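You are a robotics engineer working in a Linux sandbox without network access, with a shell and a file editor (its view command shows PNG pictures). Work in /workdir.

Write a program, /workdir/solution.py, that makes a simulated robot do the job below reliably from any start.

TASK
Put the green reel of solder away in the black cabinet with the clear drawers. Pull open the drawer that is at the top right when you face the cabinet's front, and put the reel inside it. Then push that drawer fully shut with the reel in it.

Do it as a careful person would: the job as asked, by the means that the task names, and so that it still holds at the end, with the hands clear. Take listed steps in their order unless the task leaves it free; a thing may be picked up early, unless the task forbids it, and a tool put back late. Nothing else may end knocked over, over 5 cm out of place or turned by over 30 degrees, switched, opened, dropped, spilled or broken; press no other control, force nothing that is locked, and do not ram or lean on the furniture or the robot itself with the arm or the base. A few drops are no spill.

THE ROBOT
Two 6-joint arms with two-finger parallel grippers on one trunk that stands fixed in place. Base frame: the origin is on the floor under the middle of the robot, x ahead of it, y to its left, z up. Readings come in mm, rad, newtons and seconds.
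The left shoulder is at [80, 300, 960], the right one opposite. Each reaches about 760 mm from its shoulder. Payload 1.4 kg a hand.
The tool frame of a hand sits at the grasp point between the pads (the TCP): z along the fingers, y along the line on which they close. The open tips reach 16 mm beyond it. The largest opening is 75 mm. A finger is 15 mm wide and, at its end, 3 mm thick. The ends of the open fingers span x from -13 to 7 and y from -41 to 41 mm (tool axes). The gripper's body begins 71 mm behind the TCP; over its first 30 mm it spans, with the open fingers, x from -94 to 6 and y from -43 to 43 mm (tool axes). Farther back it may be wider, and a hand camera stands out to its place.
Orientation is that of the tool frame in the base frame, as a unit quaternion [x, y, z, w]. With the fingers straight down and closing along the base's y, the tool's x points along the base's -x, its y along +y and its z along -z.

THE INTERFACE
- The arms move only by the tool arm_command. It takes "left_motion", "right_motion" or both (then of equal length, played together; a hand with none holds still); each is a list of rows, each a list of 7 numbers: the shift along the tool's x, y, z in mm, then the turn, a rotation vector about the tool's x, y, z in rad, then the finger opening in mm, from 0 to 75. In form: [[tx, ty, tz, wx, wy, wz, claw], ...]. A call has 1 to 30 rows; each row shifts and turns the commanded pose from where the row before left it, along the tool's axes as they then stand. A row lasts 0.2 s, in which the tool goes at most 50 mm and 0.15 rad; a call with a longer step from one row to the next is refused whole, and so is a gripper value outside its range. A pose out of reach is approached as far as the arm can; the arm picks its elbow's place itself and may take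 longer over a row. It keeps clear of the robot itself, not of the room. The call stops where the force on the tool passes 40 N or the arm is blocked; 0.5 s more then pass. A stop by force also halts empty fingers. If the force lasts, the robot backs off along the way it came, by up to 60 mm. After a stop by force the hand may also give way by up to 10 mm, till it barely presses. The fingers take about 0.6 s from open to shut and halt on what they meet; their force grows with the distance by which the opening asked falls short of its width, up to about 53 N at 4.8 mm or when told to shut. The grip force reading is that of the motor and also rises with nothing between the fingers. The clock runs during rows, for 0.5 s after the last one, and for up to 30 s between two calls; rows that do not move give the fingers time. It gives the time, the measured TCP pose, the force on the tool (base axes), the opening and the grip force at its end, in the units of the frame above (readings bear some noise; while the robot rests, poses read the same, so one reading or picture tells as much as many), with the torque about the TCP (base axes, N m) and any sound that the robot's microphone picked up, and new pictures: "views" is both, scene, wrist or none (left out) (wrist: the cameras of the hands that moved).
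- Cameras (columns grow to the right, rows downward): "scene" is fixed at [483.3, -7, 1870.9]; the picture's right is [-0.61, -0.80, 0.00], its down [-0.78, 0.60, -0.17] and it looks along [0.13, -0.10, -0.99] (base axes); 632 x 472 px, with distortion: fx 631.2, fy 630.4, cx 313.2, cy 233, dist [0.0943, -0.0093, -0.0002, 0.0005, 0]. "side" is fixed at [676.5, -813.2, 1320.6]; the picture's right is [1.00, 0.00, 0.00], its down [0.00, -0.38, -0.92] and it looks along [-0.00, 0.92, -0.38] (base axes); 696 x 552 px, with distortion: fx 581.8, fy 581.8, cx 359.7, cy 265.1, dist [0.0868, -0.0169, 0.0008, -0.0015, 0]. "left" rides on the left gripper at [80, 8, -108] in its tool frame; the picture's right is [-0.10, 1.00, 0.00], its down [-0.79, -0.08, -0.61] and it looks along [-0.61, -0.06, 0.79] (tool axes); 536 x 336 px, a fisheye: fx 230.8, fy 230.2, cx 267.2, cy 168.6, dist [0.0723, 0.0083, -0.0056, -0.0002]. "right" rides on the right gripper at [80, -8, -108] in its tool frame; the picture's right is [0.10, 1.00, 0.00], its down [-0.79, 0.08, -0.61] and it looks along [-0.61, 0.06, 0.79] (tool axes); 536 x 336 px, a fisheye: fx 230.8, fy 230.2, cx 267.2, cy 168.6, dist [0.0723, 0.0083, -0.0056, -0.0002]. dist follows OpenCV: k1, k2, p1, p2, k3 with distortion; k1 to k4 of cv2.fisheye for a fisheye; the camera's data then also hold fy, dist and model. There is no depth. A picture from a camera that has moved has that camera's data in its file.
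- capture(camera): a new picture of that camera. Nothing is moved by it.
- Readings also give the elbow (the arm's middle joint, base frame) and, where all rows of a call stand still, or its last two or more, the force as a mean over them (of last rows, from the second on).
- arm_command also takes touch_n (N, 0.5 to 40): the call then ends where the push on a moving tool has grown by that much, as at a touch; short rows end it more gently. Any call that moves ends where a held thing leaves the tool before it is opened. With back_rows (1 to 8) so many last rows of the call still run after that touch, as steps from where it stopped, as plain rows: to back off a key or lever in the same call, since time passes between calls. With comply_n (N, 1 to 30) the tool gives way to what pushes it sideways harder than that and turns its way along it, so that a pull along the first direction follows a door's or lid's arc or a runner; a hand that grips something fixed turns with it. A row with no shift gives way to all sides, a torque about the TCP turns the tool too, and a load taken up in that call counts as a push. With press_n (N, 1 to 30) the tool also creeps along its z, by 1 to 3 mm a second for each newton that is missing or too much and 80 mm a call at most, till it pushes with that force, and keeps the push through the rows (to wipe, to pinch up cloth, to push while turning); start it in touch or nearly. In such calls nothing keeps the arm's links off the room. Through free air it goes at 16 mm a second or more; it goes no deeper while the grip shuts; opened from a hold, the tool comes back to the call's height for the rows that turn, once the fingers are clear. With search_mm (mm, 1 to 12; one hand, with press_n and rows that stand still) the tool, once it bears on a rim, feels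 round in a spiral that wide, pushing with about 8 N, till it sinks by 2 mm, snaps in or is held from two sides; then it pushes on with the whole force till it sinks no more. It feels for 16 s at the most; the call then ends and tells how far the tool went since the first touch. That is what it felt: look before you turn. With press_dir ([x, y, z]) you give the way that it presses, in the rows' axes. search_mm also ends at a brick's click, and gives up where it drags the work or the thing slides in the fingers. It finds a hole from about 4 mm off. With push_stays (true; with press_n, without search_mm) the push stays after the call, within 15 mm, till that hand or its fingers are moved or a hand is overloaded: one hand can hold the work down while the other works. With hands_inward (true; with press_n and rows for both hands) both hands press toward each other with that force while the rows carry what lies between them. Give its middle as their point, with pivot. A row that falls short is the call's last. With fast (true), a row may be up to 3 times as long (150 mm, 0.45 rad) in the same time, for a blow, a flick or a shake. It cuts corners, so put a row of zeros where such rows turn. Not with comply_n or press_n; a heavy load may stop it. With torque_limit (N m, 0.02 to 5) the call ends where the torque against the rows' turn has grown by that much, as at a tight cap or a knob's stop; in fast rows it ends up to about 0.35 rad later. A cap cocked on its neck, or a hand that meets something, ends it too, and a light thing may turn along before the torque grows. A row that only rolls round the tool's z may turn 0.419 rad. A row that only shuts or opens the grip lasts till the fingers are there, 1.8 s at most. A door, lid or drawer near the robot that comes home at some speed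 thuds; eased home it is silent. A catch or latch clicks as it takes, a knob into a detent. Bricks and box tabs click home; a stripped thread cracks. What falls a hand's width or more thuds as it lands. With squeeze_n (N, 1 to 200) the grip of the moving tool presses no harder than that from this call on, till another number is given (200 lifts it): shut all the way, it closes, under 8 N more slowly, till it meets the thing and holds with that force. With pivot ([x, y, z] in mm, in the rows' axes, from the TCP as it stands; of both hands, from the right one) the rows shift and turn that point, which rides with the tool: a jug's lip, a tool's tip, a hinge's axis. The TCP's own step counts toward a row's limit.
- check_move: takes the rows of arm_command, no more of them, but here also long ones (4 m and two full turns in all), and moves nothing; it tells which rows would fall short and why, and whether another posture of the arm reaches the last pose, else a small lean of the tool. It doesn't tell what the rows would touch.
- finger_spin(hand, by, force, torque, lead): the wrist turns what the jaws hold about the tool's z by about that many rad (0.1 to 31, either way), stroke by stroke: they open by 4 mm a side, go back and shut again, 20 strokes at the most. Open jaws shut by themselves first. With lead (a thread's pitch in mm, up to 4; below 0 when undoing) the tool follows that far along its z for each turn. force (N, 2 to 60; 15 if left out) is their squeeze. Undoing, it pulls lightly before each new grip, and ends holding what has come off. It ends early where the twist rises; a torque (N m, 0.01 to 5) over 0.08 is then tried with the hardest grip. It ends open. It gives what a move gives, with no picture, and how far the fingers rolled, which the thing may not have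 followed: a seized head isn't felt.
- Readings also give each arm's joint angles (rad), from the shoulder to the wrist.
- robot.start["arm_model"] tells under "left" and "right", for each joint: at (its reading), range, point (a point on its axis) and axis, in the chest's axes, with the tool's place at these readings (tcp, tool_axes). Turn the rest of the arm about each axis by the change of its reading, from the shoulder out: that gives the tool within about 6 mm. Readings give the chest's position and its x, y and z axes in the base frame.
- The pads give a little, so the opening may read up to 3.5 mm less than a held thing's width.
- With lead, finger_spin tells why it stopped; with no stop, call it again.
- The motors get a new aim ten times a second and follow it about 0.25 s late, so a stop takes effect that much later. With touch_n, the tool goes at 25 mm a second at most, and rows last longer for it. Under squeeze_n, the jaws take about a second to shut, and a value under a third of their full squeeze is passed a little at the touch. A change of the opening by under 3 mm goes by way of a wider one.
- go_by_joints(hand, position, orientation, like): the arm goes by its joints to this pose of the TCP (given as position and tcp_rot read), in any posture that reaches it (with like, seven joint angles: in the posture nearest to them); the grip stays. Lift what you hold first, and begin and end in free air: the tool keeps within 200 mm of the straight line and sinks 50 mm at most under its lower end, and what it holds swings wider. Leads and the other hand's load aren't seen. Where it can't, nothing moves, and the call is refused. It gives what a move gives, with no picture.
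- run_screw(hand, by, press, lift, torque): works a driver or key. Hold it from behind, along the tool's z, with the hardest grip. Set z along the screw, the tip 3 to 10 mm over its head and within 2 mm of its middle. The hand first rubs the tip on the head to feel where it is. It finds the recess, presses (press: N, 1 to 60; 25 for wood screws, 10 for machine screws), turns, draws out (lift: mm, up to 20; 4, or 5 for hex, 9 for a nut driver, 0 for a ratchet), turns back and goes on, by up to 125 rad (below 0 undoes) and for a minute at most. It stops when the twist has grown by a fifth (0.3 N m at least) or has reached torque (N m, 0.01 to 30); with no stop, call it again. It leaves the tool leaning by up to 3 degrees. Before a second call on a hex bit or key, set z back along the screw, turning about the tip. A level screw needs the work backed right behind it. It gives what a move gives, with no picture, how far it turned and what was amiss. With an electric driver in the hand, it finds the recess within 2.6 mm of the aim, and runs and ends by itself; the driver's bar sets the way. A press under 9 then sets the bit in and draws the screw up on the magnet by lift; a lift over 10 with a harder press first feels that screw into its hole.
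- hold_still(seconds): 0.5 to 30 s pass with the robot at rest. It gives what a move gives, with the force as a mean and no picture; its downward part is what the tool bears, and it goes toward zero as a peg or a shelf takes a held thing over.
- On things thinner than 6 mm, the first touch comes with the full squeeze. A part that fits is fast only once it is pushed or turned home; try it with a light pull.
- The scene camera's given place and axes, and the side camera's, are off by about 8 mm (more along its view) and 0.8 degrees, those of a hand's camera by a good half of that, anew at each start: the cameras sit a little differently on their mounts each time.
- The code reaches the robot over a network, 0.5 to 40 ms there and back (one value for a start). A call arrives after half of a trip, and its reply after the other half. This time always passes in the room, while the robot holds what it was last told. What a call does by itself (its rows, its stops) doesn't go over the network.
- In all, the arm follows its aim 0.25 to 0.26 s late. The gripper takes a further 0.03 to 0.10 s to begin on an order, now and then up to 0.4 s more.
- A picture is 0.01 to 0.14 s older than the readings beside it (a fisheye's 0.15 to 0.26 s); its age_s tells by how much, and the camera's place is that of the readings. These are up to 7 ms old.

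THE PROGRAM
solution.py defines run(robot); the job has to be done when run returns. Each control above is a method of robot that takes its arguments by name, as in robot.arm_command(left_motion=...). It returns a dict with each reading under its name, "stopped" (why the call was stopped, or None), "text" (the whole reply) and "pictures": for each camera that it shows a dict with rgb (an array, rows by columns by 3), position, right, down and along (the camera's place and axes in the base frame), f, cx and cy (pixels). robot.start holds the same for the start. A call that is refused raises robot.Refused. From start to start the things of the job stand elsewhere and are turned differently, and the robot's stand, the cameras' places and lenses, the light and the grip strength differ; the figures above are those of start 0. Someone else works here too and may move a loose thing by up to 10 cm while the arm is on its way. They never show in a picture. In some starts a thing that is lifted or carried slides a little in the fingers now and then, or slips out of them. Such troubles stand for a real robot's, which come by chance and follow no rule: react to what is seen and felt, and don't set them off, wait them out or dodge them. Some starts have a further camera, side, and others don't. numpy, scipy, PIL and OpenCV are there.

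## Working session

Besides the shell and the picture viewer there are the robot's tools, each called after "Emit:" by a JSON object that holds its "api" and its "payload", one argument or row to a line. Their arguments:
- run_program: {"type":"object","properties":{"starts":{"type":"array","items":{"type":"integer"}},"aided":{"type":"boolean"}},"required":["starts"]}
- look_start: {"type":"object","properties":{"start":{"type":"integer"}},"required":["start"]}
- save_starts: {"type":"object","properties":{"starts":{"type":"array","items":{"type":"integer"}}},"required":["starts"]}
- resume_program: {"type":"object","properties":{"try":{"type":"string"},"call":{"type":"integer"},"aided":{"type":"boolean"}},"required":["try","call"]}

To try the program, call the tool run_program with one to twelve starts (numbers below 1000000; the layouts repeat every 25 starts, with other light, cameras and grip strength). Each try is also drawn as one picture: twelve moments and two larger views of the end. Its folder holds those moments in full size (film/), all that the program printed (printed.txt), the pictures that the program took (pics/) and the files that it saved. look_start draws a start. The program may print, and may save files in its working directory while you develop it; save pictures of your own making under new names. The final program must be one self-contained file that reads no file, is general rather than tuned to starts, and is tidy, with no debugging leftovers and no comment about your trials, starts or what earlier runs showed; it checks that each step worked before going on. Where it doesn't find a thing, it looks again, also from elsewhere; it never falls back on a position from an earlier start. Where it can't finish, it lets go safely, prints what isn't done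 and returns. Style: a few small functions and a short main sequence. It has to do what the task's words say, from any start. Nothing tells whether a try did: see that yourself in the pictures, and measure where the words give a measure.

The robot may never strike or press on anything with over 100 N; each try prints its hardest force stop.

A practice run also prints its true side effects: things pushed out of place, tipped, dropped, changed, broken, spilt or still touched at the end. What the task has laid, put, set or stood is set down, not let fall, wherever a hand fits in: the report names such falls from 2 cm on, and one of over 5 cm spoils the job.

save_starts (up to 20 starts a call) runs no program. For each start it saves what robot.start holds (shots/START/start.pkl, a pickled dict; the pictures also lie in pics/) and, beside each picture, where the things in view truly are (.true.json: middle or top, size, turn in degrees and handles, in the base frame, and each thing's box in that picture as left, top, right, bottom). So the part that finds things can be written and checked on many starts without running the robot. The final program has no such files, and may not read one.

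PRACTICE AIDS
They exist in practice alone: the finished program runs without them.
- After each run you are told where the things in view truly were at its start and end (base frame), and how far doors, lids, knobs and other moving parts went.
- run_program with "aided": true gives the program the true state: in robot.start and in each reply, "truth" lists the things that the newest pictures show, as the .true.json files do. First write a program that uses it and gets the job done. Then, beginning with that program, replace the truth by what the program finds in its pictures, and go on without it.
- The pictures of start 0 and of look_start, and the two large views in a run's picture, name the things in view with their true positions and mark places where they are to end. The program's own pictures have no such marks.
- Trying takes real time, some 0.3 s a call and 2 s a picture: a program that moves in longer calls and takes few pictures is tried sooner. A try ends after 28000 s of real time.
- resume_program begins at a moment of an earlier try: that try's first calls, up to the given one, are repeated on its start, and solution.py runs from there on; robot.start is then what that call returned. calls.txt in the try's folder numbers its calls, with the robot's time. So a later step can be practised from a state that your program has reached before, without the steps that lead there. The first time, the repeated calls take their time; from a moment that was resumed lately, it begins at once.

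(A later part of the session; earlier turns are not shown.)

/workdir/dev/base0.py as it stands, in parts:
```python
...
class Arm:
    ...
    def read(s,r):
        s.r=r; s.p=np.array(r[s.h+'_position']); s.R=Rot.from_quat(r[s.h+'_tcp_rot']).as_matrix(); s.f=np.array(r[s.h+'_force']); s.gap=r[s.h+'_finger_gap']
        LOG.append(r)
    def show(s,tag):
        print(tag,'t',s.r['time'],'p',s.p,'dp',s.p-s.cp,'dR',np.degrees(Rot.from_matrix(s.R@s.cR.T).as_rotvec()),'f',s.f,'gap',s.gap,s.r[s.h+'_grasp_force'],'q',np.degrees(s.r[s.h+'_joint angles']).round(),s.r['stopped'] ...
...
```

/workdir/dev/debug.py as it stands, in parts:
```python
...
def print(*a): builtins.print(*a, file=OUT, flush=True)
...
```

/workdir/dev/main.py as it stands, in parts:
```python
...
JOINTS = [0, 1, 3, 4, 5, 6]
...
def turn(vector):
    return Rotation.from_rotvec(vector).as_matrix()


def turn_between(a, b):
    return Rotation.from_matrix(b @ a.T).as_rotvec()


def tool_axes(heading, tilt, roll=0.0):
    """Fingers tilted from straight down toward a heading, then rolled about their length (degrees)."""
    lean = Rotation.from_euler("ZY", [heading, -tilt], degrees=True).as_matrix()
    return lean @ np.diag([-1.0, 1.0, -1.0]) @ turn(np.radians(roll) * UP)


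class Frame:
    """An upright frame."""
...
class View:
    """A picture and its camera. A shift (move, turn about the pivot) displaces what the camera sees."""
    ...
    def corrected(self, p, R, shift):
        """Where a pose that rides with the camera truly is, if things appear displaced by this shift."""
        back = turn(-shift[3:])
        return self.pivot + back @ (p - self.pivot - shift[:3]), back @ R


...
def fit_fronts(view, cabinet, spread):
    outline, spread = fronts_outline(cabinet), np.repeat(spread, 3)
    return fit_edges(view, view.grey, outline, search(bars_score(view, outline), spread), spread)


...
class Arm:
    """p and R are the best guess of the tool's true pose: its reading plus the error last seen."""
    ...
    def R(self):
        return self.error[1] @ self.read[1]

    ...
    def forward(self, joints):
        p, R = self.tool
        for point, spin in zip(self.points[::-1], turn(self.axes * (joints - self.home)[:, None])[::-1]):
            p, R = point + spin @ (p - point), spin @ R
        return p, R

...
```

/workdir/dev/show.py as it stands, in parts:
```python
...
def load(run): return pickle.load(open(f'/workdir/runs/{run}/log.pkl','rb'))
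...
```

```bash
cd /workdir && cat runs/013_start3/out.txt | cut -c1-230
```

```text
 t2.8 p [ 429.7 -300.1 1021.7] [-0. 45.] miss [-0.3 -0.1  1.7] lag [ 0.3 -0.5  0.6 -0.5  0.4  0.1] f [ 5. -0.  5.] gap 75.0 | 0.0 ([566, -127, 754], 0) 
 t7.2 p [ 470.    -0.8 1035.4] [-0. 50.] miss [ 0.  -0.8 -4.6] lag [ 0.4  0.7 -0.7  0.4  0.5  0.4] f [-5. -8. -5.] gap 75.0 | 0.0 ([566, -127, 754], 0) 
 t13.0 p [624.9 -19.7 963. ] [-15.  90.] miss [-0.2  1.4  2.5] lag [-0.1  1.  -0.6 -0.9  0.4  0.3] f [-4. -2.  2.] gap 43.8 | 0.0 ([566, -127, 754], 0) 
locate 5 0.28 offset [ 2.8  1.4 -3.4] twist [-4.   0.7 -0.6] p [627.7 -18.3 959.6]
 t14.8 p [678.  -74.1 940.6] [-15.  90.] miss [-0.2  0.  -0.4] lag [-0.2  0.8 -0.5  0.4 -0.3  0.6] f [-4. -2.  3.] gap 43.8 | 0.0 ([566, -127, 754], 0) 
locate 7 0.28 offset [-2.   1.1 -5. ] twist [-4.4 -0.1  1.3] p [673.2 -74.4 939. ]
 t16.9 p [ 705.2 -100.1  940.6] [-15.  90.] miss [-0.6  1.6 -0.4] lag [-0.3  0.7 -0.6  0.6 -0.1  0.2] f [-6. -2.  2.] gap 43.8 | -0.0 ([566, -127, 754], 0) 
 t18.9 p [ 705.4 -100.   939.4] [-15.  90.] miss [-0.4  1.7 -1.6] lag [-0.2  0.7 -0.6  0.3  0.   0.2] f [-5. -0.  2.] gap 2.8 | -0.0 ([566, -127, 754], 0) 
 t21.2 p [626.9 -20.5 940.6] [-14.  90.] miss [ 2.8 -1.8  1.2] lag [ 0.4 -1.1  0.7 -0.4  0.9  0.6] f [ 9.  6. -5.] gap 2.7 | 108.5 ([566, -127, 754], 0) 
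 t22.0 p [622.  -15.6 940.3] [-14.  90.] miss [-0.7  0.7 -0.3] lag [ 0.2 -1.   0.6 -0.3  0.7  0.7] f [ 8.  5. -3.] gap 2.7 | 115.8 ([566, -127, 754], 0) 
 t22.7 p [617.8 -11.6 940.6] [-14.  90.] miss [ 0.  -0.2  0.3] lag [ 0.3 -1.   0.6 -0.3  0.8  0.6] f [ 7.  5. -2.] gap 2.7 | 121.7 ([566, -127, 754], 0) 
 t23.5 p [615.2  -8.8 940.7] [-14.  90.] miss [ 1.6 -1.4  0.1] lag [ 0.5 -1.   0.7 -0.3  1.1  0.6] f [10.  5. -5.] gap 2.8 | 124.8 ([566, -127, 754], 0) 
 t24.2 p [614.8  -8.4 940.6] [-14.  90.] miss [ 3.8 -3.8 -0.1] lag [ 1.2 -1.1  1.  -0.4  1.7  0.5] f [12.  4. -4.] gap 2.7 | 124.8 ([566, -127, 754], 0) 
 t26.0 p [607.9  -4.7 938.5] [-15.  90.] miss [-3.1 -0.1 -2.2] lag [ 0.3 -0.6 -0.  -0.6  0.6  0.3] f [ 3.  2. -3.] gap 44.1 | 124.8 ([566, -127, 754], 0) 
 t27.1 p [582.9  21.5 942.3] [-15.  90.] miss [0.2 0.2 1.3] lag [ 0.2 -0.5  0.2 -1.   0.3 -0.1] f [ 4.  4. -2.] gap 44.1 | 124.8 ([566, -127, 754], 0) 
 t28.9 p [ 583.7   22.1 1034.7] [-15.  90.] miss [ 1.   0.8 -0.8] lag [ 0.1 -0.9 -0.3 -0.2  0.1 -0.4] f [-0. -0. -3.] gap 44.1 | 124.8 ([566, -127, 754], 0) 
 t35.6 p [ 609.6   12.  1040.1] [40. 53.] miss [3.5 2.7 4.6] lag [ 0.1  0.   1.2 -0.7 -0.2 -0.2] f [-7. -4. -2.] gap 44.1 | 124.8 ([566, -127, 754], 0) 
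locate 19 0.39 offset [ 0.4 -2.8 -1.4] twist [-3.  -1.8  1.9] p [ 612.     8.1 1043.7]
 t36.9 p [ 615.    -3.2 1000.9] [41. 50.] miss [-1.6 -1.8 -4.6] lag [ 0.1  0.4 -0.3  0.3  0.1 -0.2] f [3. 2. 2.] gap 44.1 | 124.8 ([566, -127, 754], 0) 
locate 21 0.28 offset [ 3.7 -1.7 -0.6] twist [-3.1 -2.2  2.6] p [ 618.3   -2.1 1001.7]
 t38.2 p [ 604.2    8.2 1042.7] [39. 53.] miss [-1.9 -1.1  7.2] lag [ 0.1 -1.1  1.4 -1.1  0.1  0.3] f [-6. -3. -3.] gap 44.1 | 124.8 ([566, -127, 754], 0) 
 t44.3 p [ 428.1 -397.6 1031.2] [ 0. 49.] miss [-1.9  2.4 -4.3] lag [-0.2 -0.3  0.  -0.1 -0.2 -0.3] f [ 0.  1. -2.] gap 70.3 | 124.8 ([566, -127, 754], 0) 
scene reel [ 569. -129.  768.]
plan 30.10619037317441 [43.6 42. ] [-50.7 -48.3 135. ]
 t48.0 p [ 519.9 -181.5 1035.2] [43. 42.] miss [ 4.5 -1.5 -1.3] lag [ 0.2  0.4 -0.  -0.1 -0.3 -0.2] f [-6. -1. -2.] gap 70.3 | 124.8 ([566, -127, 754], 0) 
 t50.2 p [ 515.5 -178.5  907.3] [44. 42.] miss [0.1 1.5 0.8] lag [ 0.1  0.6  0.6 -0.5 -0.2 -0.1] f [ 1. -1.  1.] gap 70.3 | 124.8 ([566, -127, 754], 0) 
reel 28 0.98 offset [ 3.8 -4.9  8.1] twist [-3.5 -0.3  2.7] p [ 515.6 -181.7  916. ]
 t52.3 p [ 541.  -157.   839.5] [43. 42.] miss [ 0.3 -1.1  0.6] lag [ 0.2  0.8 -0.5 -0.3  0.2  0.2] f [ 0. -0.  1.] gap 70.3 | 124.8 ([566, -127, 754], 0) 
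reel 30 0.77 offset [ 2.4 -3.4  6.3] twist [-6.  -0.4  2.7] p [ 539.6 -155.5  837.7]
 t53.7 p [ 556.9 -140.8  795.7] [43. 42.] miss [-0.1 -0.4 -0. ] lag [ 0.2  0.8 -0.3 -0.7 -0.5  0.1] f [-6. -2.  2.] gap 70.3 | 124.8 ([566, -127, 754], 0) 
reel 32 0.93 offset [-0.2 -8.8  2.2] twist [-2.3 -1.6  2.6] p [ 554.3 -146.2  791.6]
 t55.0 p [ 563.9 -132.1  770.8] [44. 42.] miss [-2.2 -0.4 -0.6] lag [ 0.3  1.  -1.2  0.9  0.6 -0.1] f [-6. -1.  2.] gap 70.3 | 124.8 ([566, -127, 754], 0) 
 t55.7 p [ 566.1 -131.6  771.4] [44. 42.] miss [ 0.   0.1 -0. ] lag [ 0.3  0.9 -0.9  0.4  0.6 -0. ] f [-7. -3.  2.] gap 70.3 | 124.8 ([566, -127, 754], 0) 
reel 35 0.88 offset [ 1.2 -7.8  1.2] twist [-1.7 -1.3  2.6] p [ 567.5 -130.6  770.4]
 t56.5 p [ 564.9 -131.6  768.4] [44. 42.] miss [-1.2  0.2 -3.1] lag [ 0.2 -0.9 -0.2 -0.2  0.2 -0.4] f [ 7.  1. -3.] gap 70.3 | 124.8 ([566, -127, 754], 0) 
 t57.3 p [ 566.1 -131.4  773.3] [43. 42.] miss [-0.   0.4  1.8] lag [ 0.  -0.6 -1.1  0.7 -0.2 -0.3] f [-1.  0. -3.] gap 70.3 | 124.8 ([566, -127, 754], 0) 
 t58.0 p [ 569.7 -131.2  775.7] [43. 43.] miss [3.6 0.6 4.2] lag [-0.1  1.1 -0.6  0.1 -0.3 -0.3] f [-6. -1.  2.] gap 70.3 | 124.8 ([566, -127, 754], 0) 
 t58.8 p [ 567.  -132.3  770.4] [43. 42.] miss [ 0.9 -0.5 -1.1] lag [ 0.   0.8  0.5 -0.2 -0.2 -0.1] f [2. 0. 3.] gap 70.3 | 124.8 ([566, -127, 754], 0) 
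 t59.5 p [ 562.9 -131.2  769.6] [45. 41.] miss [-3.2  0.6 -1.9] lag [ 0.1 -0.8  0.5 -0.2  0.1 -0. ] f [ 2.  1. -3.] gap 70.3 | 124.8 ([566, -127, 754], 0) 
 t62.1 p [ 561.5 -131.9  768.8] [44. 41.] miss [-4.6 -0.1 -2.7] lag [ 0.1 -0.7  0.2 -0.1 -0.  -0. ] f [4. 0. 0.] gap 52.5 | 124.8 ([564, -124, 754], 0) 
 t65.1 p [ 513.4 -180.8  904. ] [43. 42.] miss [-2.  -0.8 -2.5] lag [-0.1 -0.6 -0.9  0.1 -0.4 -0.2] f [ 4.  2. -1.] gap 52.5 | 124.8 ([515, -170, 890], 1) 
 t67.3 p [ 515.4 -180.6 1033.1] [44. 41.] miss [-0.  -0.6 -3.4] lag [-0.   0.5 -1.2 -0.2 -0.4 -0. ] f [-6.  0. -5.] gap 52.5 | 124.8 ([518, -169, 1016], 1) 
 t70.3 p [ 675.5  -67.1 1040.1] [40. 61.] miss [ 0.4 -0.3  1.2] lag [ 0.2 -0.7  1.4 -2.5 -0.2  0.2] f [6. 2. 2.] gap 52.5 | 124.8 ([681, -61, 1025], 20) 
 t71.9 p [671.6 -68.1 996.5] [40. 56.] miss [ -3.5  -1.3 -12.4] lag [ 0.3  0.6 -2.8 -0.3 -0.  -0.2] f [ 2.  0. -1.] gap 52.5 | 124.8 ([675, -63, 980], 15) 
 t73.1 p [ 677.2  -65.5 1032.5] [40. 60.] miss [ 2.1  1.3 23.6] lag [ 0.2 -1.2  1.3 -2.4 -0.3 -0.1] f [-4. -0. -3.] gap 52.5 | 124.8 ([682, -59, 1017], 20) 
 t75.0 p [673.2 -67.4 990.8] [40. 56.] miss [ -1.9  -0.6 -18.1] lag [ 0.1  0.4 -1.9 -0.5  0.  -0. ] f [-1. -0. -2.] gap 52.2 | 124.8 ([676, -62, 970], 11) 
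 t76.1 p [ 675.9  -66.6 1019.3] [40. 59.] miss [ 0.8  0.2 10.4] lag [ 0.1 -1.1 -0.1 -1.9 -0.4  0.2] f [-7. -2. -3.] gap 52.2 | 124.8 ([679, -60, 997], 11) 
 t77.2 p [672.1 -67.2 993.8] [41. 56.] miss [ -3.   -0.4 -15.1] lag [ 0.1  0.8 -3.2 -0.1 -0.   0.1] f [-14.  -4.  -6.] gap 52.2 | 124.8 ([674, -61, 972], 8) 
 t78.6 p [679.7 -66.4 982.4] [40. 56.] miss [4.6 0.4 7.5] lag [ 0.3  0.9 -2.9  0.4  0.2 -0.5] f [3. 1. 0.] gap 52.2 | 124.8 ([683, -62, 960], 8) 
 t79.8 p [672.9 -67.9 972.6] [40. 53.] miss [-2.2 -1.1 -2.8] lag [ 0.3  0.7 -2.5  0.2  0.2 -0.1] f [-4. -1. -2.] gap 52.2 | 124.8 ([675, -65, 947], 4) 
 t80.7 p [677.1 -65.9 972.1] [40. 54.] miss [2.  0.9 6.7] lag [ 0.2  1.1 -2.5  0.1  0.1 -0.2] f [ 2.  0. -1.] gap 52.2 | 124.8 ([680, -63, 946], 5) 
PLACE [-61.2   9.9  33.1] true [-61.6   9.2  10.5]
 t82.3 p [678.4 -65.6 973.4] [40. 55.] miss [3.3 1.2 8. ] lag [ 0.2  1.1 -2.4  0.5  0.1  0.1] f [-3. -2. -0.] gap 59.2 | 124.8 ([682, -62, 920], 0) 
 t84.3 p [ 675.5  -64.  1061.6] [40. 63.] miss [ 0.4  2.8 22.7] lag [-0.1 -1.1  2.4 -1.1 -0.   0.3] f [3. 2. 1.] gap 59.2 | 124.8 ([682, -62, 920], 0) 
 t85.7 p [ 672.9  -67.8 1021.8] [40. 59.] miss [ -2.2  -1.  -17.1] lag [-0.2  1.5 -2.4  1.5 -0.   0.1] f [8. 4. 2.] gap 59.2 | 124.8 ([682, -62, 920], 0) 
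 t87.0 p [ 673.6  -65.2 1056.1] [40. 63.] miss [-1.5  1.6 17.2] lag [-0.3  1.  -1.5  0.5  0.  -0.1] f [-12.  -5.  -4.] gap 59.2 | 124.8 ([682, -62, 920], 0) 
 t88.4 p [ 675.   -68.1 1021.5] [40. 59.] miss [ -0.1  -1.3 -17.4] lag [-0.1  1.5 -2.1  1.2  0.4 -0.1] f [-1. -0.  0.] gap 59.2 | 124.8 ([682, -62, 920], 0) 
 t89.6 p [ 676.3  -66.4 1040.4] [40. 62.] miss [1.2 0.4 1.5] lag [-0.1  0.6 -3.8  1.9  0.   0.1] f [-1. -1. -2.] gap 59.2 | 124.8 ([682, -62, 920], 0) 
 t95.2 p [ 432.2 -402.3 1044. ] [ 0. 50.] miss [ 2.2 -2.3  8.5] lag [ 0.2 -0.6  0.6  0.   0.1  0.1] f [ 3. -1.  1.] gap 70.3 | 124.8 ([682, -62, 920], 0) 
INSIDE [-57.4  13.4  -1.5]
 t101.4 p [ 580.9   20.6 1034.5] [-15.  90.] miss [-1.8 -0.7 -1. ] lag [ 0.2  1.1 -1.1  0.3  0.3  0.3] f [-4. -4.  1.] gap 43.8 | 124.8 ([682, -62, 920], 0) 
 t103.1 p [592.1  14.7 940.6] [-15.  90.] miss [-1.2  4.  -0.4] lag [-0.3  0.9 -0.7 -0.7 -0.2 -0.1] f [-3. -2.  2.] gap 43.8 | 124.8 ([682, -62, 920], 0) 
 t103.9 p [593.6  11.2 943.8] [-15.  90.] miss [0.3 0.5 2.8] lag [-0.4  0.4  0.4 -0.1 -0.2  0.1] f [ 3.  3. -1.] gap 43.8 | 124.8 ([682, -62, 920], 0) 
locate 68 0.3 offset [-0.3 -2.1 -6.1] twist [-3.9  0.1  0.9] p [595.3   8.  942.7]
 t107.3 p [679.2 -76.  937.6] [-15.  89.] miss [-2.5  1.7 -3.4] lag [-0.6  1.2 -1.2  0.6 -0.2 -0.5] f [-6. -2.  2.] gap 43.8 | 39.4 ([742, -121, 920], 0) 
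locate 70 0.22 offset [-0.3 -2.1 -6.1] twist [-3.9  0.1  0.9] p [679.2 -76.  937.6]
 t109.5 p [698.8 -94.4 938.9] [-15.  90.] miss [ 1.6 -1.1 -2.1] lag [-0.4  0.9 -0.9 -0.2  0.  -0.4] f [-9. -3.  2.] gap 43.8 | 12.6 ([761, -140, 920], 0) 
 t110.2 p [700.9 -96.6 939.8] [-15.  90.] miss [-0.5  0.8 -1.2] lag [-0.4  0.8 -0.9 -0.7  0.2 -0.4] f [-4. -2.  4.] gap 43.8 | 9.8 ([763, -142, 920], 0) 
 t111.0 p [703.2 -98.8 940.4] [-15.  90.] miss [-0.4  0.8 -0.6] lag [-0.5  0.7 -1.1  0.5  0.5 -0.2] f [-4.  0.  0.] gap 43.8 | 6.5 ([765, -145, 920], 0) 
 t111.7 p [ 705.1 -102.5  940.2] [-15.  90.] miss [-0.7 -0.7 -0.8] lag [-0.4  0.9 -1.4  0.7  0.5 -0.1] f [-9. -4.  4.] gap 43.8 | 2.5 ([768, -148, 920], 0) 
 t112.5 p [ 707.3 -104.   941.3] [-15.  90.] miss [-1.3  0.6  0.3] lag [-0.6  0.9 -1.7  1.1  0.2 -0.1] f [-11.  -4.   4.] gap 43.8 | -0.0 ([770, -149, 920], 0) heard: click 
CLICK [-13.3  -0.5   5.8]
 t113.2 p [ 709.1 -102.9  941.2] [-15.  90.] miss [-1.4  3.6  0.2] lag [-1.   0.9 -1.6  1.2 -0.2  0. ] f [-9. -0.  2.] gap 43.8 | -0.0 ([770, -149, 920], 0) 
SHUT [-12.8   1.6   5.7]
 t114.8 p [659.8 -58.3 942.6] [-16.  90.] miss [ 6.4 -8.9  1.6] lag [ 0.3 -0.9 -0.   0.1  0.4 -0.1] f [ 4.  1. -3.] gap 43.8 | -0.0 ([770, -149, 920], 0) 
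locate 78 0.27 offset [-0.8 -6.5 -4. ] twist [-3.9  0.8  3.6] p [659.3 -62.7 944.7]
```

```bash
cd /workdir && cat > dev/a1.py <<'EOF'
exec(open('/workdir/dev/show.py').read().split("if __name__")[0])
np.set_printoptions(precision=2, suppress=True, linewidth=220)
class Fake:
    def __init__(s,start): s.start=start
for run in ['013_start0','013_start3']:
    L=load(run); h=Arm(Fake(L[0]))
    print(L[0]['arm_model']['right'])
    for i,r in enumerate(L[:100]):
        if r.get('call')!='arm_command' and i: continue
        q=np.array(r['right_joint angles']); p,R=h.forward(q[JOINTS])
        rp=np.array(r['right_position']); rR=Rotation.from_quat(r['right_tcp_rot']).as_matrix()
        if i%3==0: print(i, r['time'], np.degrees(q).round(1), p-rp, np.degrees(turn_between(rR,R)))
EOF
python3 dev/a1.py
```

```text
{'at': [0.00349, 0.46391, 0.0, 1.62612, 1.04074, 1.57708, -0.00646], 'range': [[-2.58309, 3.01942], [-1.53589, 2.05949], [0.0, 0.0], [0.03491, 3.05433], [-1.53589, 1.53589], [0.03491, 3.10669], [-2.05949, 2.05949]], 'point': [[60.0, -300.0, -40.9], [80.0, -299.9, 0.0], [80.0, -299.9, 0.0], [198.1, -299.5, 236.1], [440.6, -298.6, 166.6], [480.9, -298.5, 93.0], [441.8, -298.9, 57.3]], 'axis': [[0.0, 0.0, 1.0], [-0.0036, 1.0, 0.0], [0.0, 0.0, 0.0], [-0.0036, 1.0, 0.0], [-0.0036, 1.0, 0.0], [-0.9999, -0.0036, -0.0107], [0.0107, -0.0062, -0.9999]], 'slides': [False, False, False, False, False, False, False], 'tcp': [399.2, -300.1, -74.2], 'tool_axes': [[-0.9999, -0.01, -0.0106], [-0.01, 0.9999, -0.0063], [0.0107, -0.0062, -0.9999]]}
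0 0.0 [ 0.2 26.6  0.  93.2 59.6 90.4 -0.4] [-0.   -0.44 -0.53] [-0.07 -0.02  0.  ]
6 13.6 [ 26.5  63.2   0.   73.5 -50.7 105.9 -93. ] [-0.02  0.43  0.27] [ 0.02 -0.04  0.05]
9 17.4 [ 24.9  72.2   0.   53.7 -39.6 105.3 -93.8] [-0.15  0.76  0.14] [ 0.03 -0.12  0.09]
12 21.2 [ 31.5  50.2   0.  100.6 -64.7 111.8 -94. ] [ 0.03 -0.12 -0.1 ] [-0.15  0.03  0.02]
15 24.9 [ 34.9  44.4   0.  112.9 -71.3 115.7 -94. ] [-0.05  0.25 -0.  ] [0.07 0.02 0.03]
21 35.4 [ 25.3  50.    0.   24.6  55.5 104.3  11.8] [-0.25  0.58 -0.08] [ 0.1  -0.06  0.17]
24 42.5 [-22.1  -8.8   0.  110.3  29.2  69.6 -15.8] [-0.04  0.2  -0.62] [-0.01  0.07 -0.06]
27 47.6 [-16.4  53.9   0.   24.8  69.2  22.3 -61.3] [ 0.02  0.01 -0.46] [-0.01  0.05  0.05]
30 52.6 [-12.6  54.6   0.   47.7  57.1  39.8 -67.1] [-0.37  0.11 -0.43] [-0.07  0.08 -0.01]
33 55.0 [ -6.1  61.3   0.   58.5  26.9  40.  -56.5] [-0.23  0.54 -0.9 ] [ 0.01 -0.03  0.05]
36 57.6 [ -4.4  83.    0.   28.1  30.3  36.7 -49.8] [ 0.03 -0.12 -0.22] [-0.02  0.05  0.02]
39 60.7 [ -4.3  81.7   0.   25.   30.7  37.4 -50.6] [-0.02  0.13  0.45] [-0.07 -0.08 -0.01]
42 64.1 [ -4.4  93.8   0.   25.  -11.1  27.3 -22.8] [-0.19  0.45 -0.34] [0.04 0.02 0.13]
45 68.8 [ -4.6  93.5   0.   25.4 -11.1  26.8 -22.7] [0.06 0.37 0.53] [0.07 0.   0.14]
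48 74.2 [-18.1  64.2   0.   22.4  14.6   9.9 -21.8] [-0.05 -0.51 -1.25] [ 0.05  0.24 -0.04]
51 80.0 [-18.   67.7   0.   24.4  16.7  10.1 -22.4] [0.18 0.53 0.04] [-0.01 -0.05  0.07]
63 97.1 [ 7.1 75.6  0.  44.7  5.8 88.6 -4.3] [-0.04 -0.04 -0.22] [0.   0.11 0.03]
66 99.3 [ 7.5 75.3  0.  43.5  6.2 88.6 -4.1] [-0.14  0.77  0.09] [-0.06 -0.06  0.05]
69 100.9 [ 7.4 75.8  0.  43.1  6.1 88.3 -4.1] [ 0.59 -0.61  0.21] [-0.05 -0.06 -0.04]
72 103.0 [ 7.3 76.2  0.  43.3  6.5 88.3 -3.8] [ 0.2  -0.36  0.17] [ 0.09 -0.02 -0.13]
78 112.4 [ 7.3 24.3  0.  74.7 26.3 88.1 -3.8] [-0.12 -0.04 -0.23] [-0.05  0.05 -0.01]
81 118.2 [ 22.8  58.3   0.   27.3  30.6 105.    6.3] [ 0.02 -0.17 -0.14] [ 0.06  0.   -0.03]
87 125.5 [ 22.5  61.2   0.   24.9  33.2 104.1   7.2] [-0.38  0.67 -0.48] [-0.    0.02  0.07]
90 129.6 [ 22.5  63.2   0.   25.4  32.9 104.    7.7] [-0.3   0.47  0.29] [-0.06  0.01  0.07]
96 137.5 [ 22.7  60.3   0.   23.5  32.4 104.7   6.2] [-0.08  0.14 -0.53] [-0.02  0.05 -0.02]
99 148.5 [ 34.6  29.7   0.  110.6 -53.8 115.2 -94.1] [-0.17 -0.11 -0.11] [ 0.05 -0.01  0.04]
{'at': [-0.00087, 0.46705, 0.0, 1.62822, 1.04598, 1.56591, -0.00384], 'range': [[-2.58309, 3.01942], [-1.53589, 2.05949], [0.0, 0.0], [0.03491, 3.05433], [-1.53589, 1.53589], [0.03491, 3.10669], [-2.05949, 2.05949]], 'point': [[60.0, -300.0, -40.9], [80.0, -300.0, 0.0], [80.0, -300.0, 0.0], [198.9, -300.1, 235.7], [441.0, -300.3, 165.0], [480.5, -300.4, 91.0], [441.0, -300.1, 55.7]], 'axis': [[0.0, 0.0, 1.0], [0.0008, 1.0, 0.0], [0.0, 0.0, 0.0], [0.0008, 1.0, 0.0], [0.0008, 1.0, 0.0], [-1.0, 0.0008, -0.0003], [0.0003, 0.005, -1.0]], 'slides': [False, False, False, False, False, False, False], 'tcp': [397.1, -299.6, -75.3], 'tool_axes': [[-1.0, -0.0031, -0.0003], [-0.0031, 1.0, 0.0049], [0.0003, 0.005, -1.0]]}
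0 0.0 [ 0.  26.8  0.  93.3 59.9 89.7 -0.2] [ 0.03  0.12 -0.1 ] [-0.07 -0.03 -0.05]
6 14.8 [ 26.8  55.    0.   91.1 -56.1 131.4  93.9] [0.02 0.09 0.51] [-0.03 -0.02  0.05]
9 18.9 [ 23.   57.6   0.   83.8 -49.5 128.8  95.5] [ 0.08 -0.61 -0.34] [-0.05  0.03 -0.06]
12 22.7 [ 36.8  52.    0.   95.4 -55.4 142.5  95.9] [ 0.2  -0.14 -0.12] [ 0.09  0.05 -0.  ]
15 26.0 [ 38.2  51.4   0.   96.6 -55.4 144.1  96.3] [-0.1  -0.19  0.79] [ 0.08 -0.06 -0.02]
18 35.6 [26.7 53.6  0.  26.5 45.1 78.4 -4.7] [-0.29 -0.16  0.25] [0.05 0.07 0.05]
33 55.0 [ 14.6  49.    0.   92.7  -0.4  70.1 -18.3] [ 0.09 -0.21  0.21] [ 0.09 -0.02  0.03]
36 56.5 [ 15.   49.    0.   92.8  -0.2  71.6 -18.4] [-0.41 -0.69 -0.36] [-0.08  0.05 -0.13]
39 58.8 [ 14.9  48.9   0.   92.4  -0.1  71.4 -18.6] [0.33 0.18 0.87] [ 0.01 -0.09 -0.02]
45 67.3 [ 10.1  20.5   0.   74.7  48.2  68.4 -22.8] [-0.11 -0.51  0.18] [ 0.09  0.01 -0.03]
48 71.9 [16.7 58.   0.  29.7 38.3 70.9 -8.2] [ 0.12 -0.9   0.83] [ 0.02 -0.13 -0.03]
51 76.1 [16.7 58.3  0.  25.8 38.9 70.6 -8.3] [-0.15 -0.45  0.24] [ 0.03 -0.04  0.02]
54 79.8 [16.9 61.4  0.  26.9 40.2 71.4 -9.6] [ 0.09 -0.58  0.87] [-0.05 -0.06  0.  ]
57 82.3 [17.1 61.9  0.  26.8 38.4 71.7 -9.8] [ 0.02 -0.13  0.32] [ 0.04 -0.13  0.06]
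60 87.0 [16.6 55.3  0.  25.9 37.7 69.6 -7.3] [-0.54  0.24  0.37] [-0.07  0.02  0.06]
63 95.2 [-20.7  -6.3   0.  105.7  35.2  74.8 -10.2] [ 0.19 -0.29  0.23] [-0.06 -0.01  0.01]
66 103.1 [ 41.2  51.3   0.   96.5 -55.  147.1  96.6] [-0.   -0.12 -0.29] [ 0.04  0.03 -0.02]
69 107.3 [ 27.   55.    0.   89.2 -52.3 132.4  95.2] [-0.07 -0.34  0.59] [ 0.12 -0.12 -0.02]
72 110.2 [ 23.9  57.1   0.   85.1 -51.1 129.6  94.6] [-0.   -0.56 -0.29] [ 0.02  0.03 -0.04]
75 112.5 [ 23.   57.4   0.   83.8 -50.1 129.   94.5] [-0.07 -0.24  0.15] [-0.01 -0.03  0.03]
```

```bash
cd /workdir && cat > dev/a2.py <<'EOF'
exec(open('/workdir/dev/show.py').read().split("if __name__")[0])
np.set_printoptions(precision=2, suppress=True, linewidth=220)
class Fake:
    def __init__(s,start): s.start=start
def ik(h,p,R,q):
    def m(j):
        a,b=h.forward(j); return np.r_[a-p,300*turn_between(R,b)]
    return least_squares(m,q).x
def chain(L,p,R):
    out=[]
    for r in L[1:]:
        if r.get('call')!='arm_command': continue
        for row in r['kw']['right_motion']:
            p=p+R@row[:3]; R=R@turn(np.array(row[3:6]))
        out.append((p,R,np.array(r['right_joint angles'])[JOINTS]))
    return out
for run in ['013_start0','013_start1','013_start3']:
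    L=load(run); h=Arm(Fake(L[0]))
    p0,R0=h.read
    def lags(x):
        return np.array([np.degrees(ik(h,p,R,q)-q) for p,R,q in chain(L,p0+x[:3],turn(x[3:]/300)@R0)[::2]])
    x=least_squares(lambda x:lags(x).ravel(),np.zeros(6),loss='soft_l1',diff_step=None,x_scale=1,max_nfev=6).x
    print(run,p0,np.degrees(turn_between(tool_axes(0,0),R0)),'->',p0+x[:3],np.degrees(turn_between(tool_axes(0,0),turn(x[3:]/300)@R0)),lags(np.zeros(6)).std(0),lags(x).std(0),lags(x).mean(0))
EOF
time python3 dev/a2.py
```

```text
013_start0 [ 399.1 -300.1  886. ] [-0.34 -0.57  0.57] -> [ 398.34 -300.85  886.81] [-0.46 -0.48  0.62] [0.21 1.01 1.29 1.08 0.31 0.41] [0.21 0.92 1.05 1.   0.31 0.36] [ 0.    0.   -0.22  0.01 -0.02  0.03]
013_start1 [ 397.6 -301.7  884.5] [ 0.   -0.23  0.  ] -> [ 395.78 -301.63  884.33] [-0.1   0.14 -0.16] [0.26 0.89 1.09 0.93 0.56 0.48] [0.27 0.86 1.09 0.88 0.56 0.47] [-0.01 -0.07 -0.11  0.1   0.03  0.22]
013_start3 [ 397.2 -299.6  884.6] [0.34 0.   0.23] -> [ 395.15 -300.5   885.83] [ 0.07  0.24 -0.06] [0.33 0.88 1.34 0.94 0.45 0.31] [0.34 0.85 1.23 0.89 0.43 0.29] [ 0.   -0.15 -0.09  0.04  0.36  0.02]
real	0m13.106s
user	0m12.813s
sys	0m0.084s
```

```bash
cd /workdir && grep -E "locate|reel [0-9]|PLACE|CLICK|SHUT|INSIDE|plan" runs/013_start1/out.txt | cut -c1-200; python3 dev/show.py 3 1.0 013_start3:3,5,7,19,21,70 013_start0:3,7,20
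```

```text
locate 5 0.42 offset [ 9.3  4.  -4.5] twist [-3.1  2.1 -0.1] p [ 665.  -168.4  959.5]
locate 7 0.35 offset [ 3.  10.1 -4.3] twist [-3.9  1.2 -2. ] p [ 724.7 -167.   940.8]
locate 20 0.73 offset [ 7.7  5.2 -1.3] twist [-3.4  2.4  0.5] p [ 626.5 -176.4 1037.9]
locate 22 0.57 offset [  4.4   3.6 -11.1] twist [-3.6  3.8  0.4] p [ 686.8 -174.7  999.9]
plan 10.9360169926851 [42.2 47. ] [-81.5 -73.9 135. ]
reel 29 0.96 offset [ 9.1  4.5 10.9] twist [-3.4  3.4  0.4] p [ 610.  -352.4  925.4]
reel 32 0.89 offset [5.2 2.5 0.8] twist [-2.6  1.5  0.4] p [ 640.6 -317.1  827.2]
reel 34 0.84 offset [ 5.1  3.8 -4.6] twist [-1.6  1.8  0.4] p [ 669.5 -291.6  791.2]
reel 36 0.82 offset [ 4.7  4.1 -5.4] twist [-1.8  0.5  0.4] p [ 686.2 -278.5  770. ]
PLACE [-76.    3.6  17. ] true [-91.    4.   -3.5]
INSIDE [-83.    5.   -1.5]
locate 65 0.38 offset [11.8  2.8 -8.9] twist [-2.4  1.7 -0.7] p [ 620.8 -177.9  938.6]
locate 67 0.43 offset [ 5.9  5.4 -8. ] twist [-2.6  0.8 -0.6] p [ 730.7 -172.2  940.4]
CLICK [-16.4   0.4   5.7]
SHUT [-15.1   0.6   5.2]
locate 74 0.33 offset [10.7  2.4 -6.2] twist [-3.   2.2 -0.2] p [ 706.  -179.3  938.8]
```

View /workdir/pics/z.png

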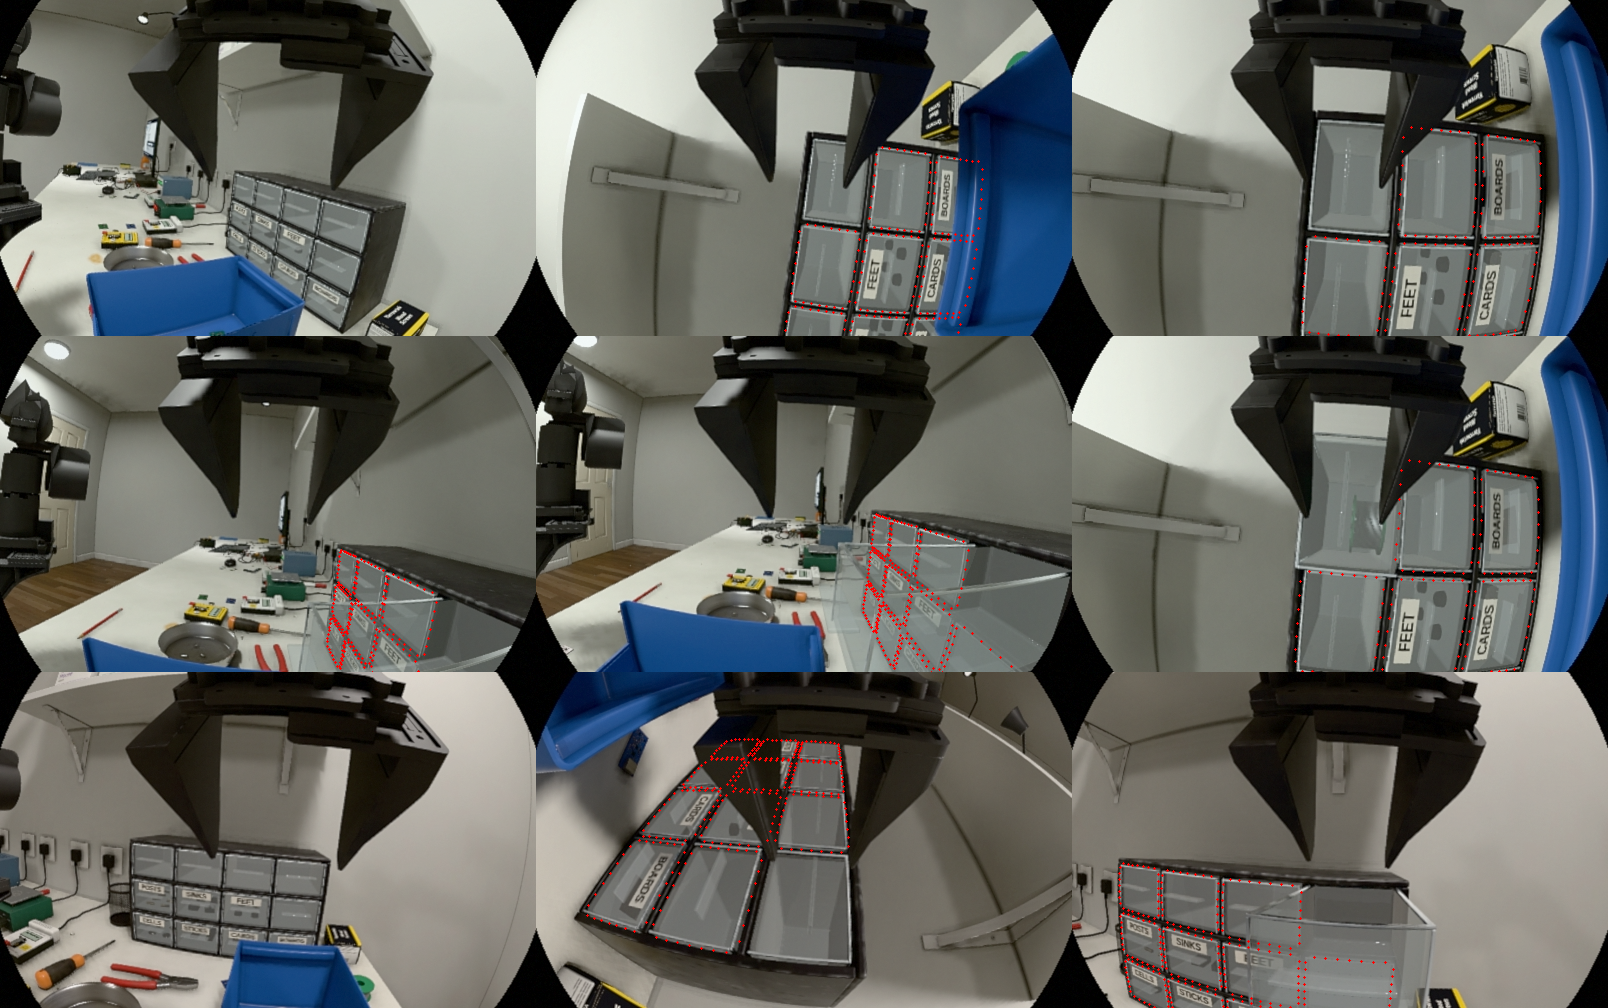

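```bash
cd /workdir && cat > dev/a3.py <<'EOF'
exec(open('/workdir/dev/show.py').read().split("if __name__")[0])
np.set_printoptions(precision=1, suppress=True, linewidth=220)
rng=np.random.default_rng(1)
for run in ['013_start0','013_start1','013_start3']:
    L=load(run)
    for i,r in enumerate(L):
        if r.get('kind')!='locate': continue
        cab=Frame(*r['args'][0]); res=[]
        for k in range(8):
            v=View(r['pictures']['right']); 
            big=1 if k<5 else 3
            d=rng.normal(size=3)*12*big; w=turn(rng.normal(size=3)*.04)
            hp=r['after'][0]-r['after'][1]@r['mount'][1].T@r['mount'][0]
            v.pivot=hp+d; v.p=v.pivot+w@(r['after'][0]-hp); v.R=w@r['after'][1]
            s,share=fit_fronts(v,cab,[15,.05])
            p,_=v.corrected(v.pivot,np.eye(3),s)
            res.append(f'{np.linalg.norm(p-hp):.0f}:{share:.2f}')
        print(run,i,res)
EOF
time python3 dev/a3.py
```

```text
013_start0 5 ['0:0.40', '0:0.39', '0:0.39', '0:0.39', '0:0.39', '18:0.31', '3:0.42', '0:0.39']
013_start0 7 ['0:0.50', '0:0.49', '0:0.48', '7:0.47', '7:0.46', '0:0.50', '0:0.50', '0:0.50']
013_start0 18 ['0:0.70', '0:0.69', '0:0.70', '0:0.70', '0:0.71', '0:0.69', '0:0.69', '0:0.69']
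013_start0 20 ['4:0.39', '3:0.38', '5:0.39', '4:0.40', '0:0.40', '54:0.27', '0:0.40', '7:0.34']
013_start0 101 ['5:0.42', '2:0.41', '6:0.42', '0:0.40', '1:0.39', '5:0.42', '1:0.40', '11:0.41']
013_start0 103 ['0:0.36', '1:0.35', '6:0.45', '6:0.45', '6:0.45', '83:0.24', '78:0.29', '6:0.45']
013_start0 112 ['0:0.46', '2:0.47', '0:0.46', '0:0.46', '5:0.45', '105:0.37', '5:0.45', '0:0.47']
013_start1 5 ['0:0.43', '1:0.43', '0:0.42', '0:0.43', '0:0.43', '0:0.43', '73:0.45', '0:0.42']
013_start1 7 ['2:0.34', '0:0.35', '1:0.35', '1:0.35', '1:0.35', '19:0.30', '0:0.35', '0:0.35']
013_start1 20 ['0:0.74', '0:0.74', '0:0.74', '0:0.73', '0:0.74', '0:0.74', '0:0.73', '0:0.74']
013_start1 22 ['0:0.57', '0:0.57', '0:0.56', '0:0.58', '0:0.56', '5:0.54', '0:0.58', '130:0.23']
013_start1 65 ['1:0.41', '3:0.39', '0:0.39', '0:0.39', '5:0.39', '1:0.39', '0:0.39', '19:0.38']
013_start1 67 ['0:0.43', '0:0.43', '0:0.44', '0:0.44', '0:0.43', '77:0.34', '0:0.44', '77:0.26']
013_start1 74 ['0:0.34', '3:0.35', '0:0.33', '0:0.33', '0:0.33', '70:0.31', '70:0.16', '19:0.29']
013_start3 5 ['3:0.27', '7:0.24', '13:0.25', '0:0.27', '5:0.26', '90:0.17', '136:0.30', '16:0.31']
013_start3 7 ['0:0.28', '0:0.28', '0:0.28', '0:0.29', '0:0.29', '0:0.30', '0:0.28', '1:0.28']
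013_start3 19 ['1:0.40', '1:0.39', '9:0.38', '2:0.40', '1:0.41', '2:0.40', '2:0.39', '1:0.40']
013_start3 21 ['5:0.27', '0:0.27', '4:0.27', '9:0.25', '3:0.27', '130:0.15', '3:0.27', '180:0.08']
013_start3 68 ['0:0.30', '0:0.31', '2:0.31', '1:0.31', '0:0.31', '100:0.34', '1:0.31', '1:0.31']
013_start3 70 ['6:0.25', '5:0.27', '6:0.25', '5:0.24', '6:0.25', '5:0.23', '87:0.18', '95:0.29']
013_start3 78 ['0:0.29', '1:0.26', '1:0.28', '0:0.30', '2:0.29', '91:0.28', '103:0.20', '77:0.24']
real	0m28.039s
user	0m26.739s
sys	0m1.236s
```

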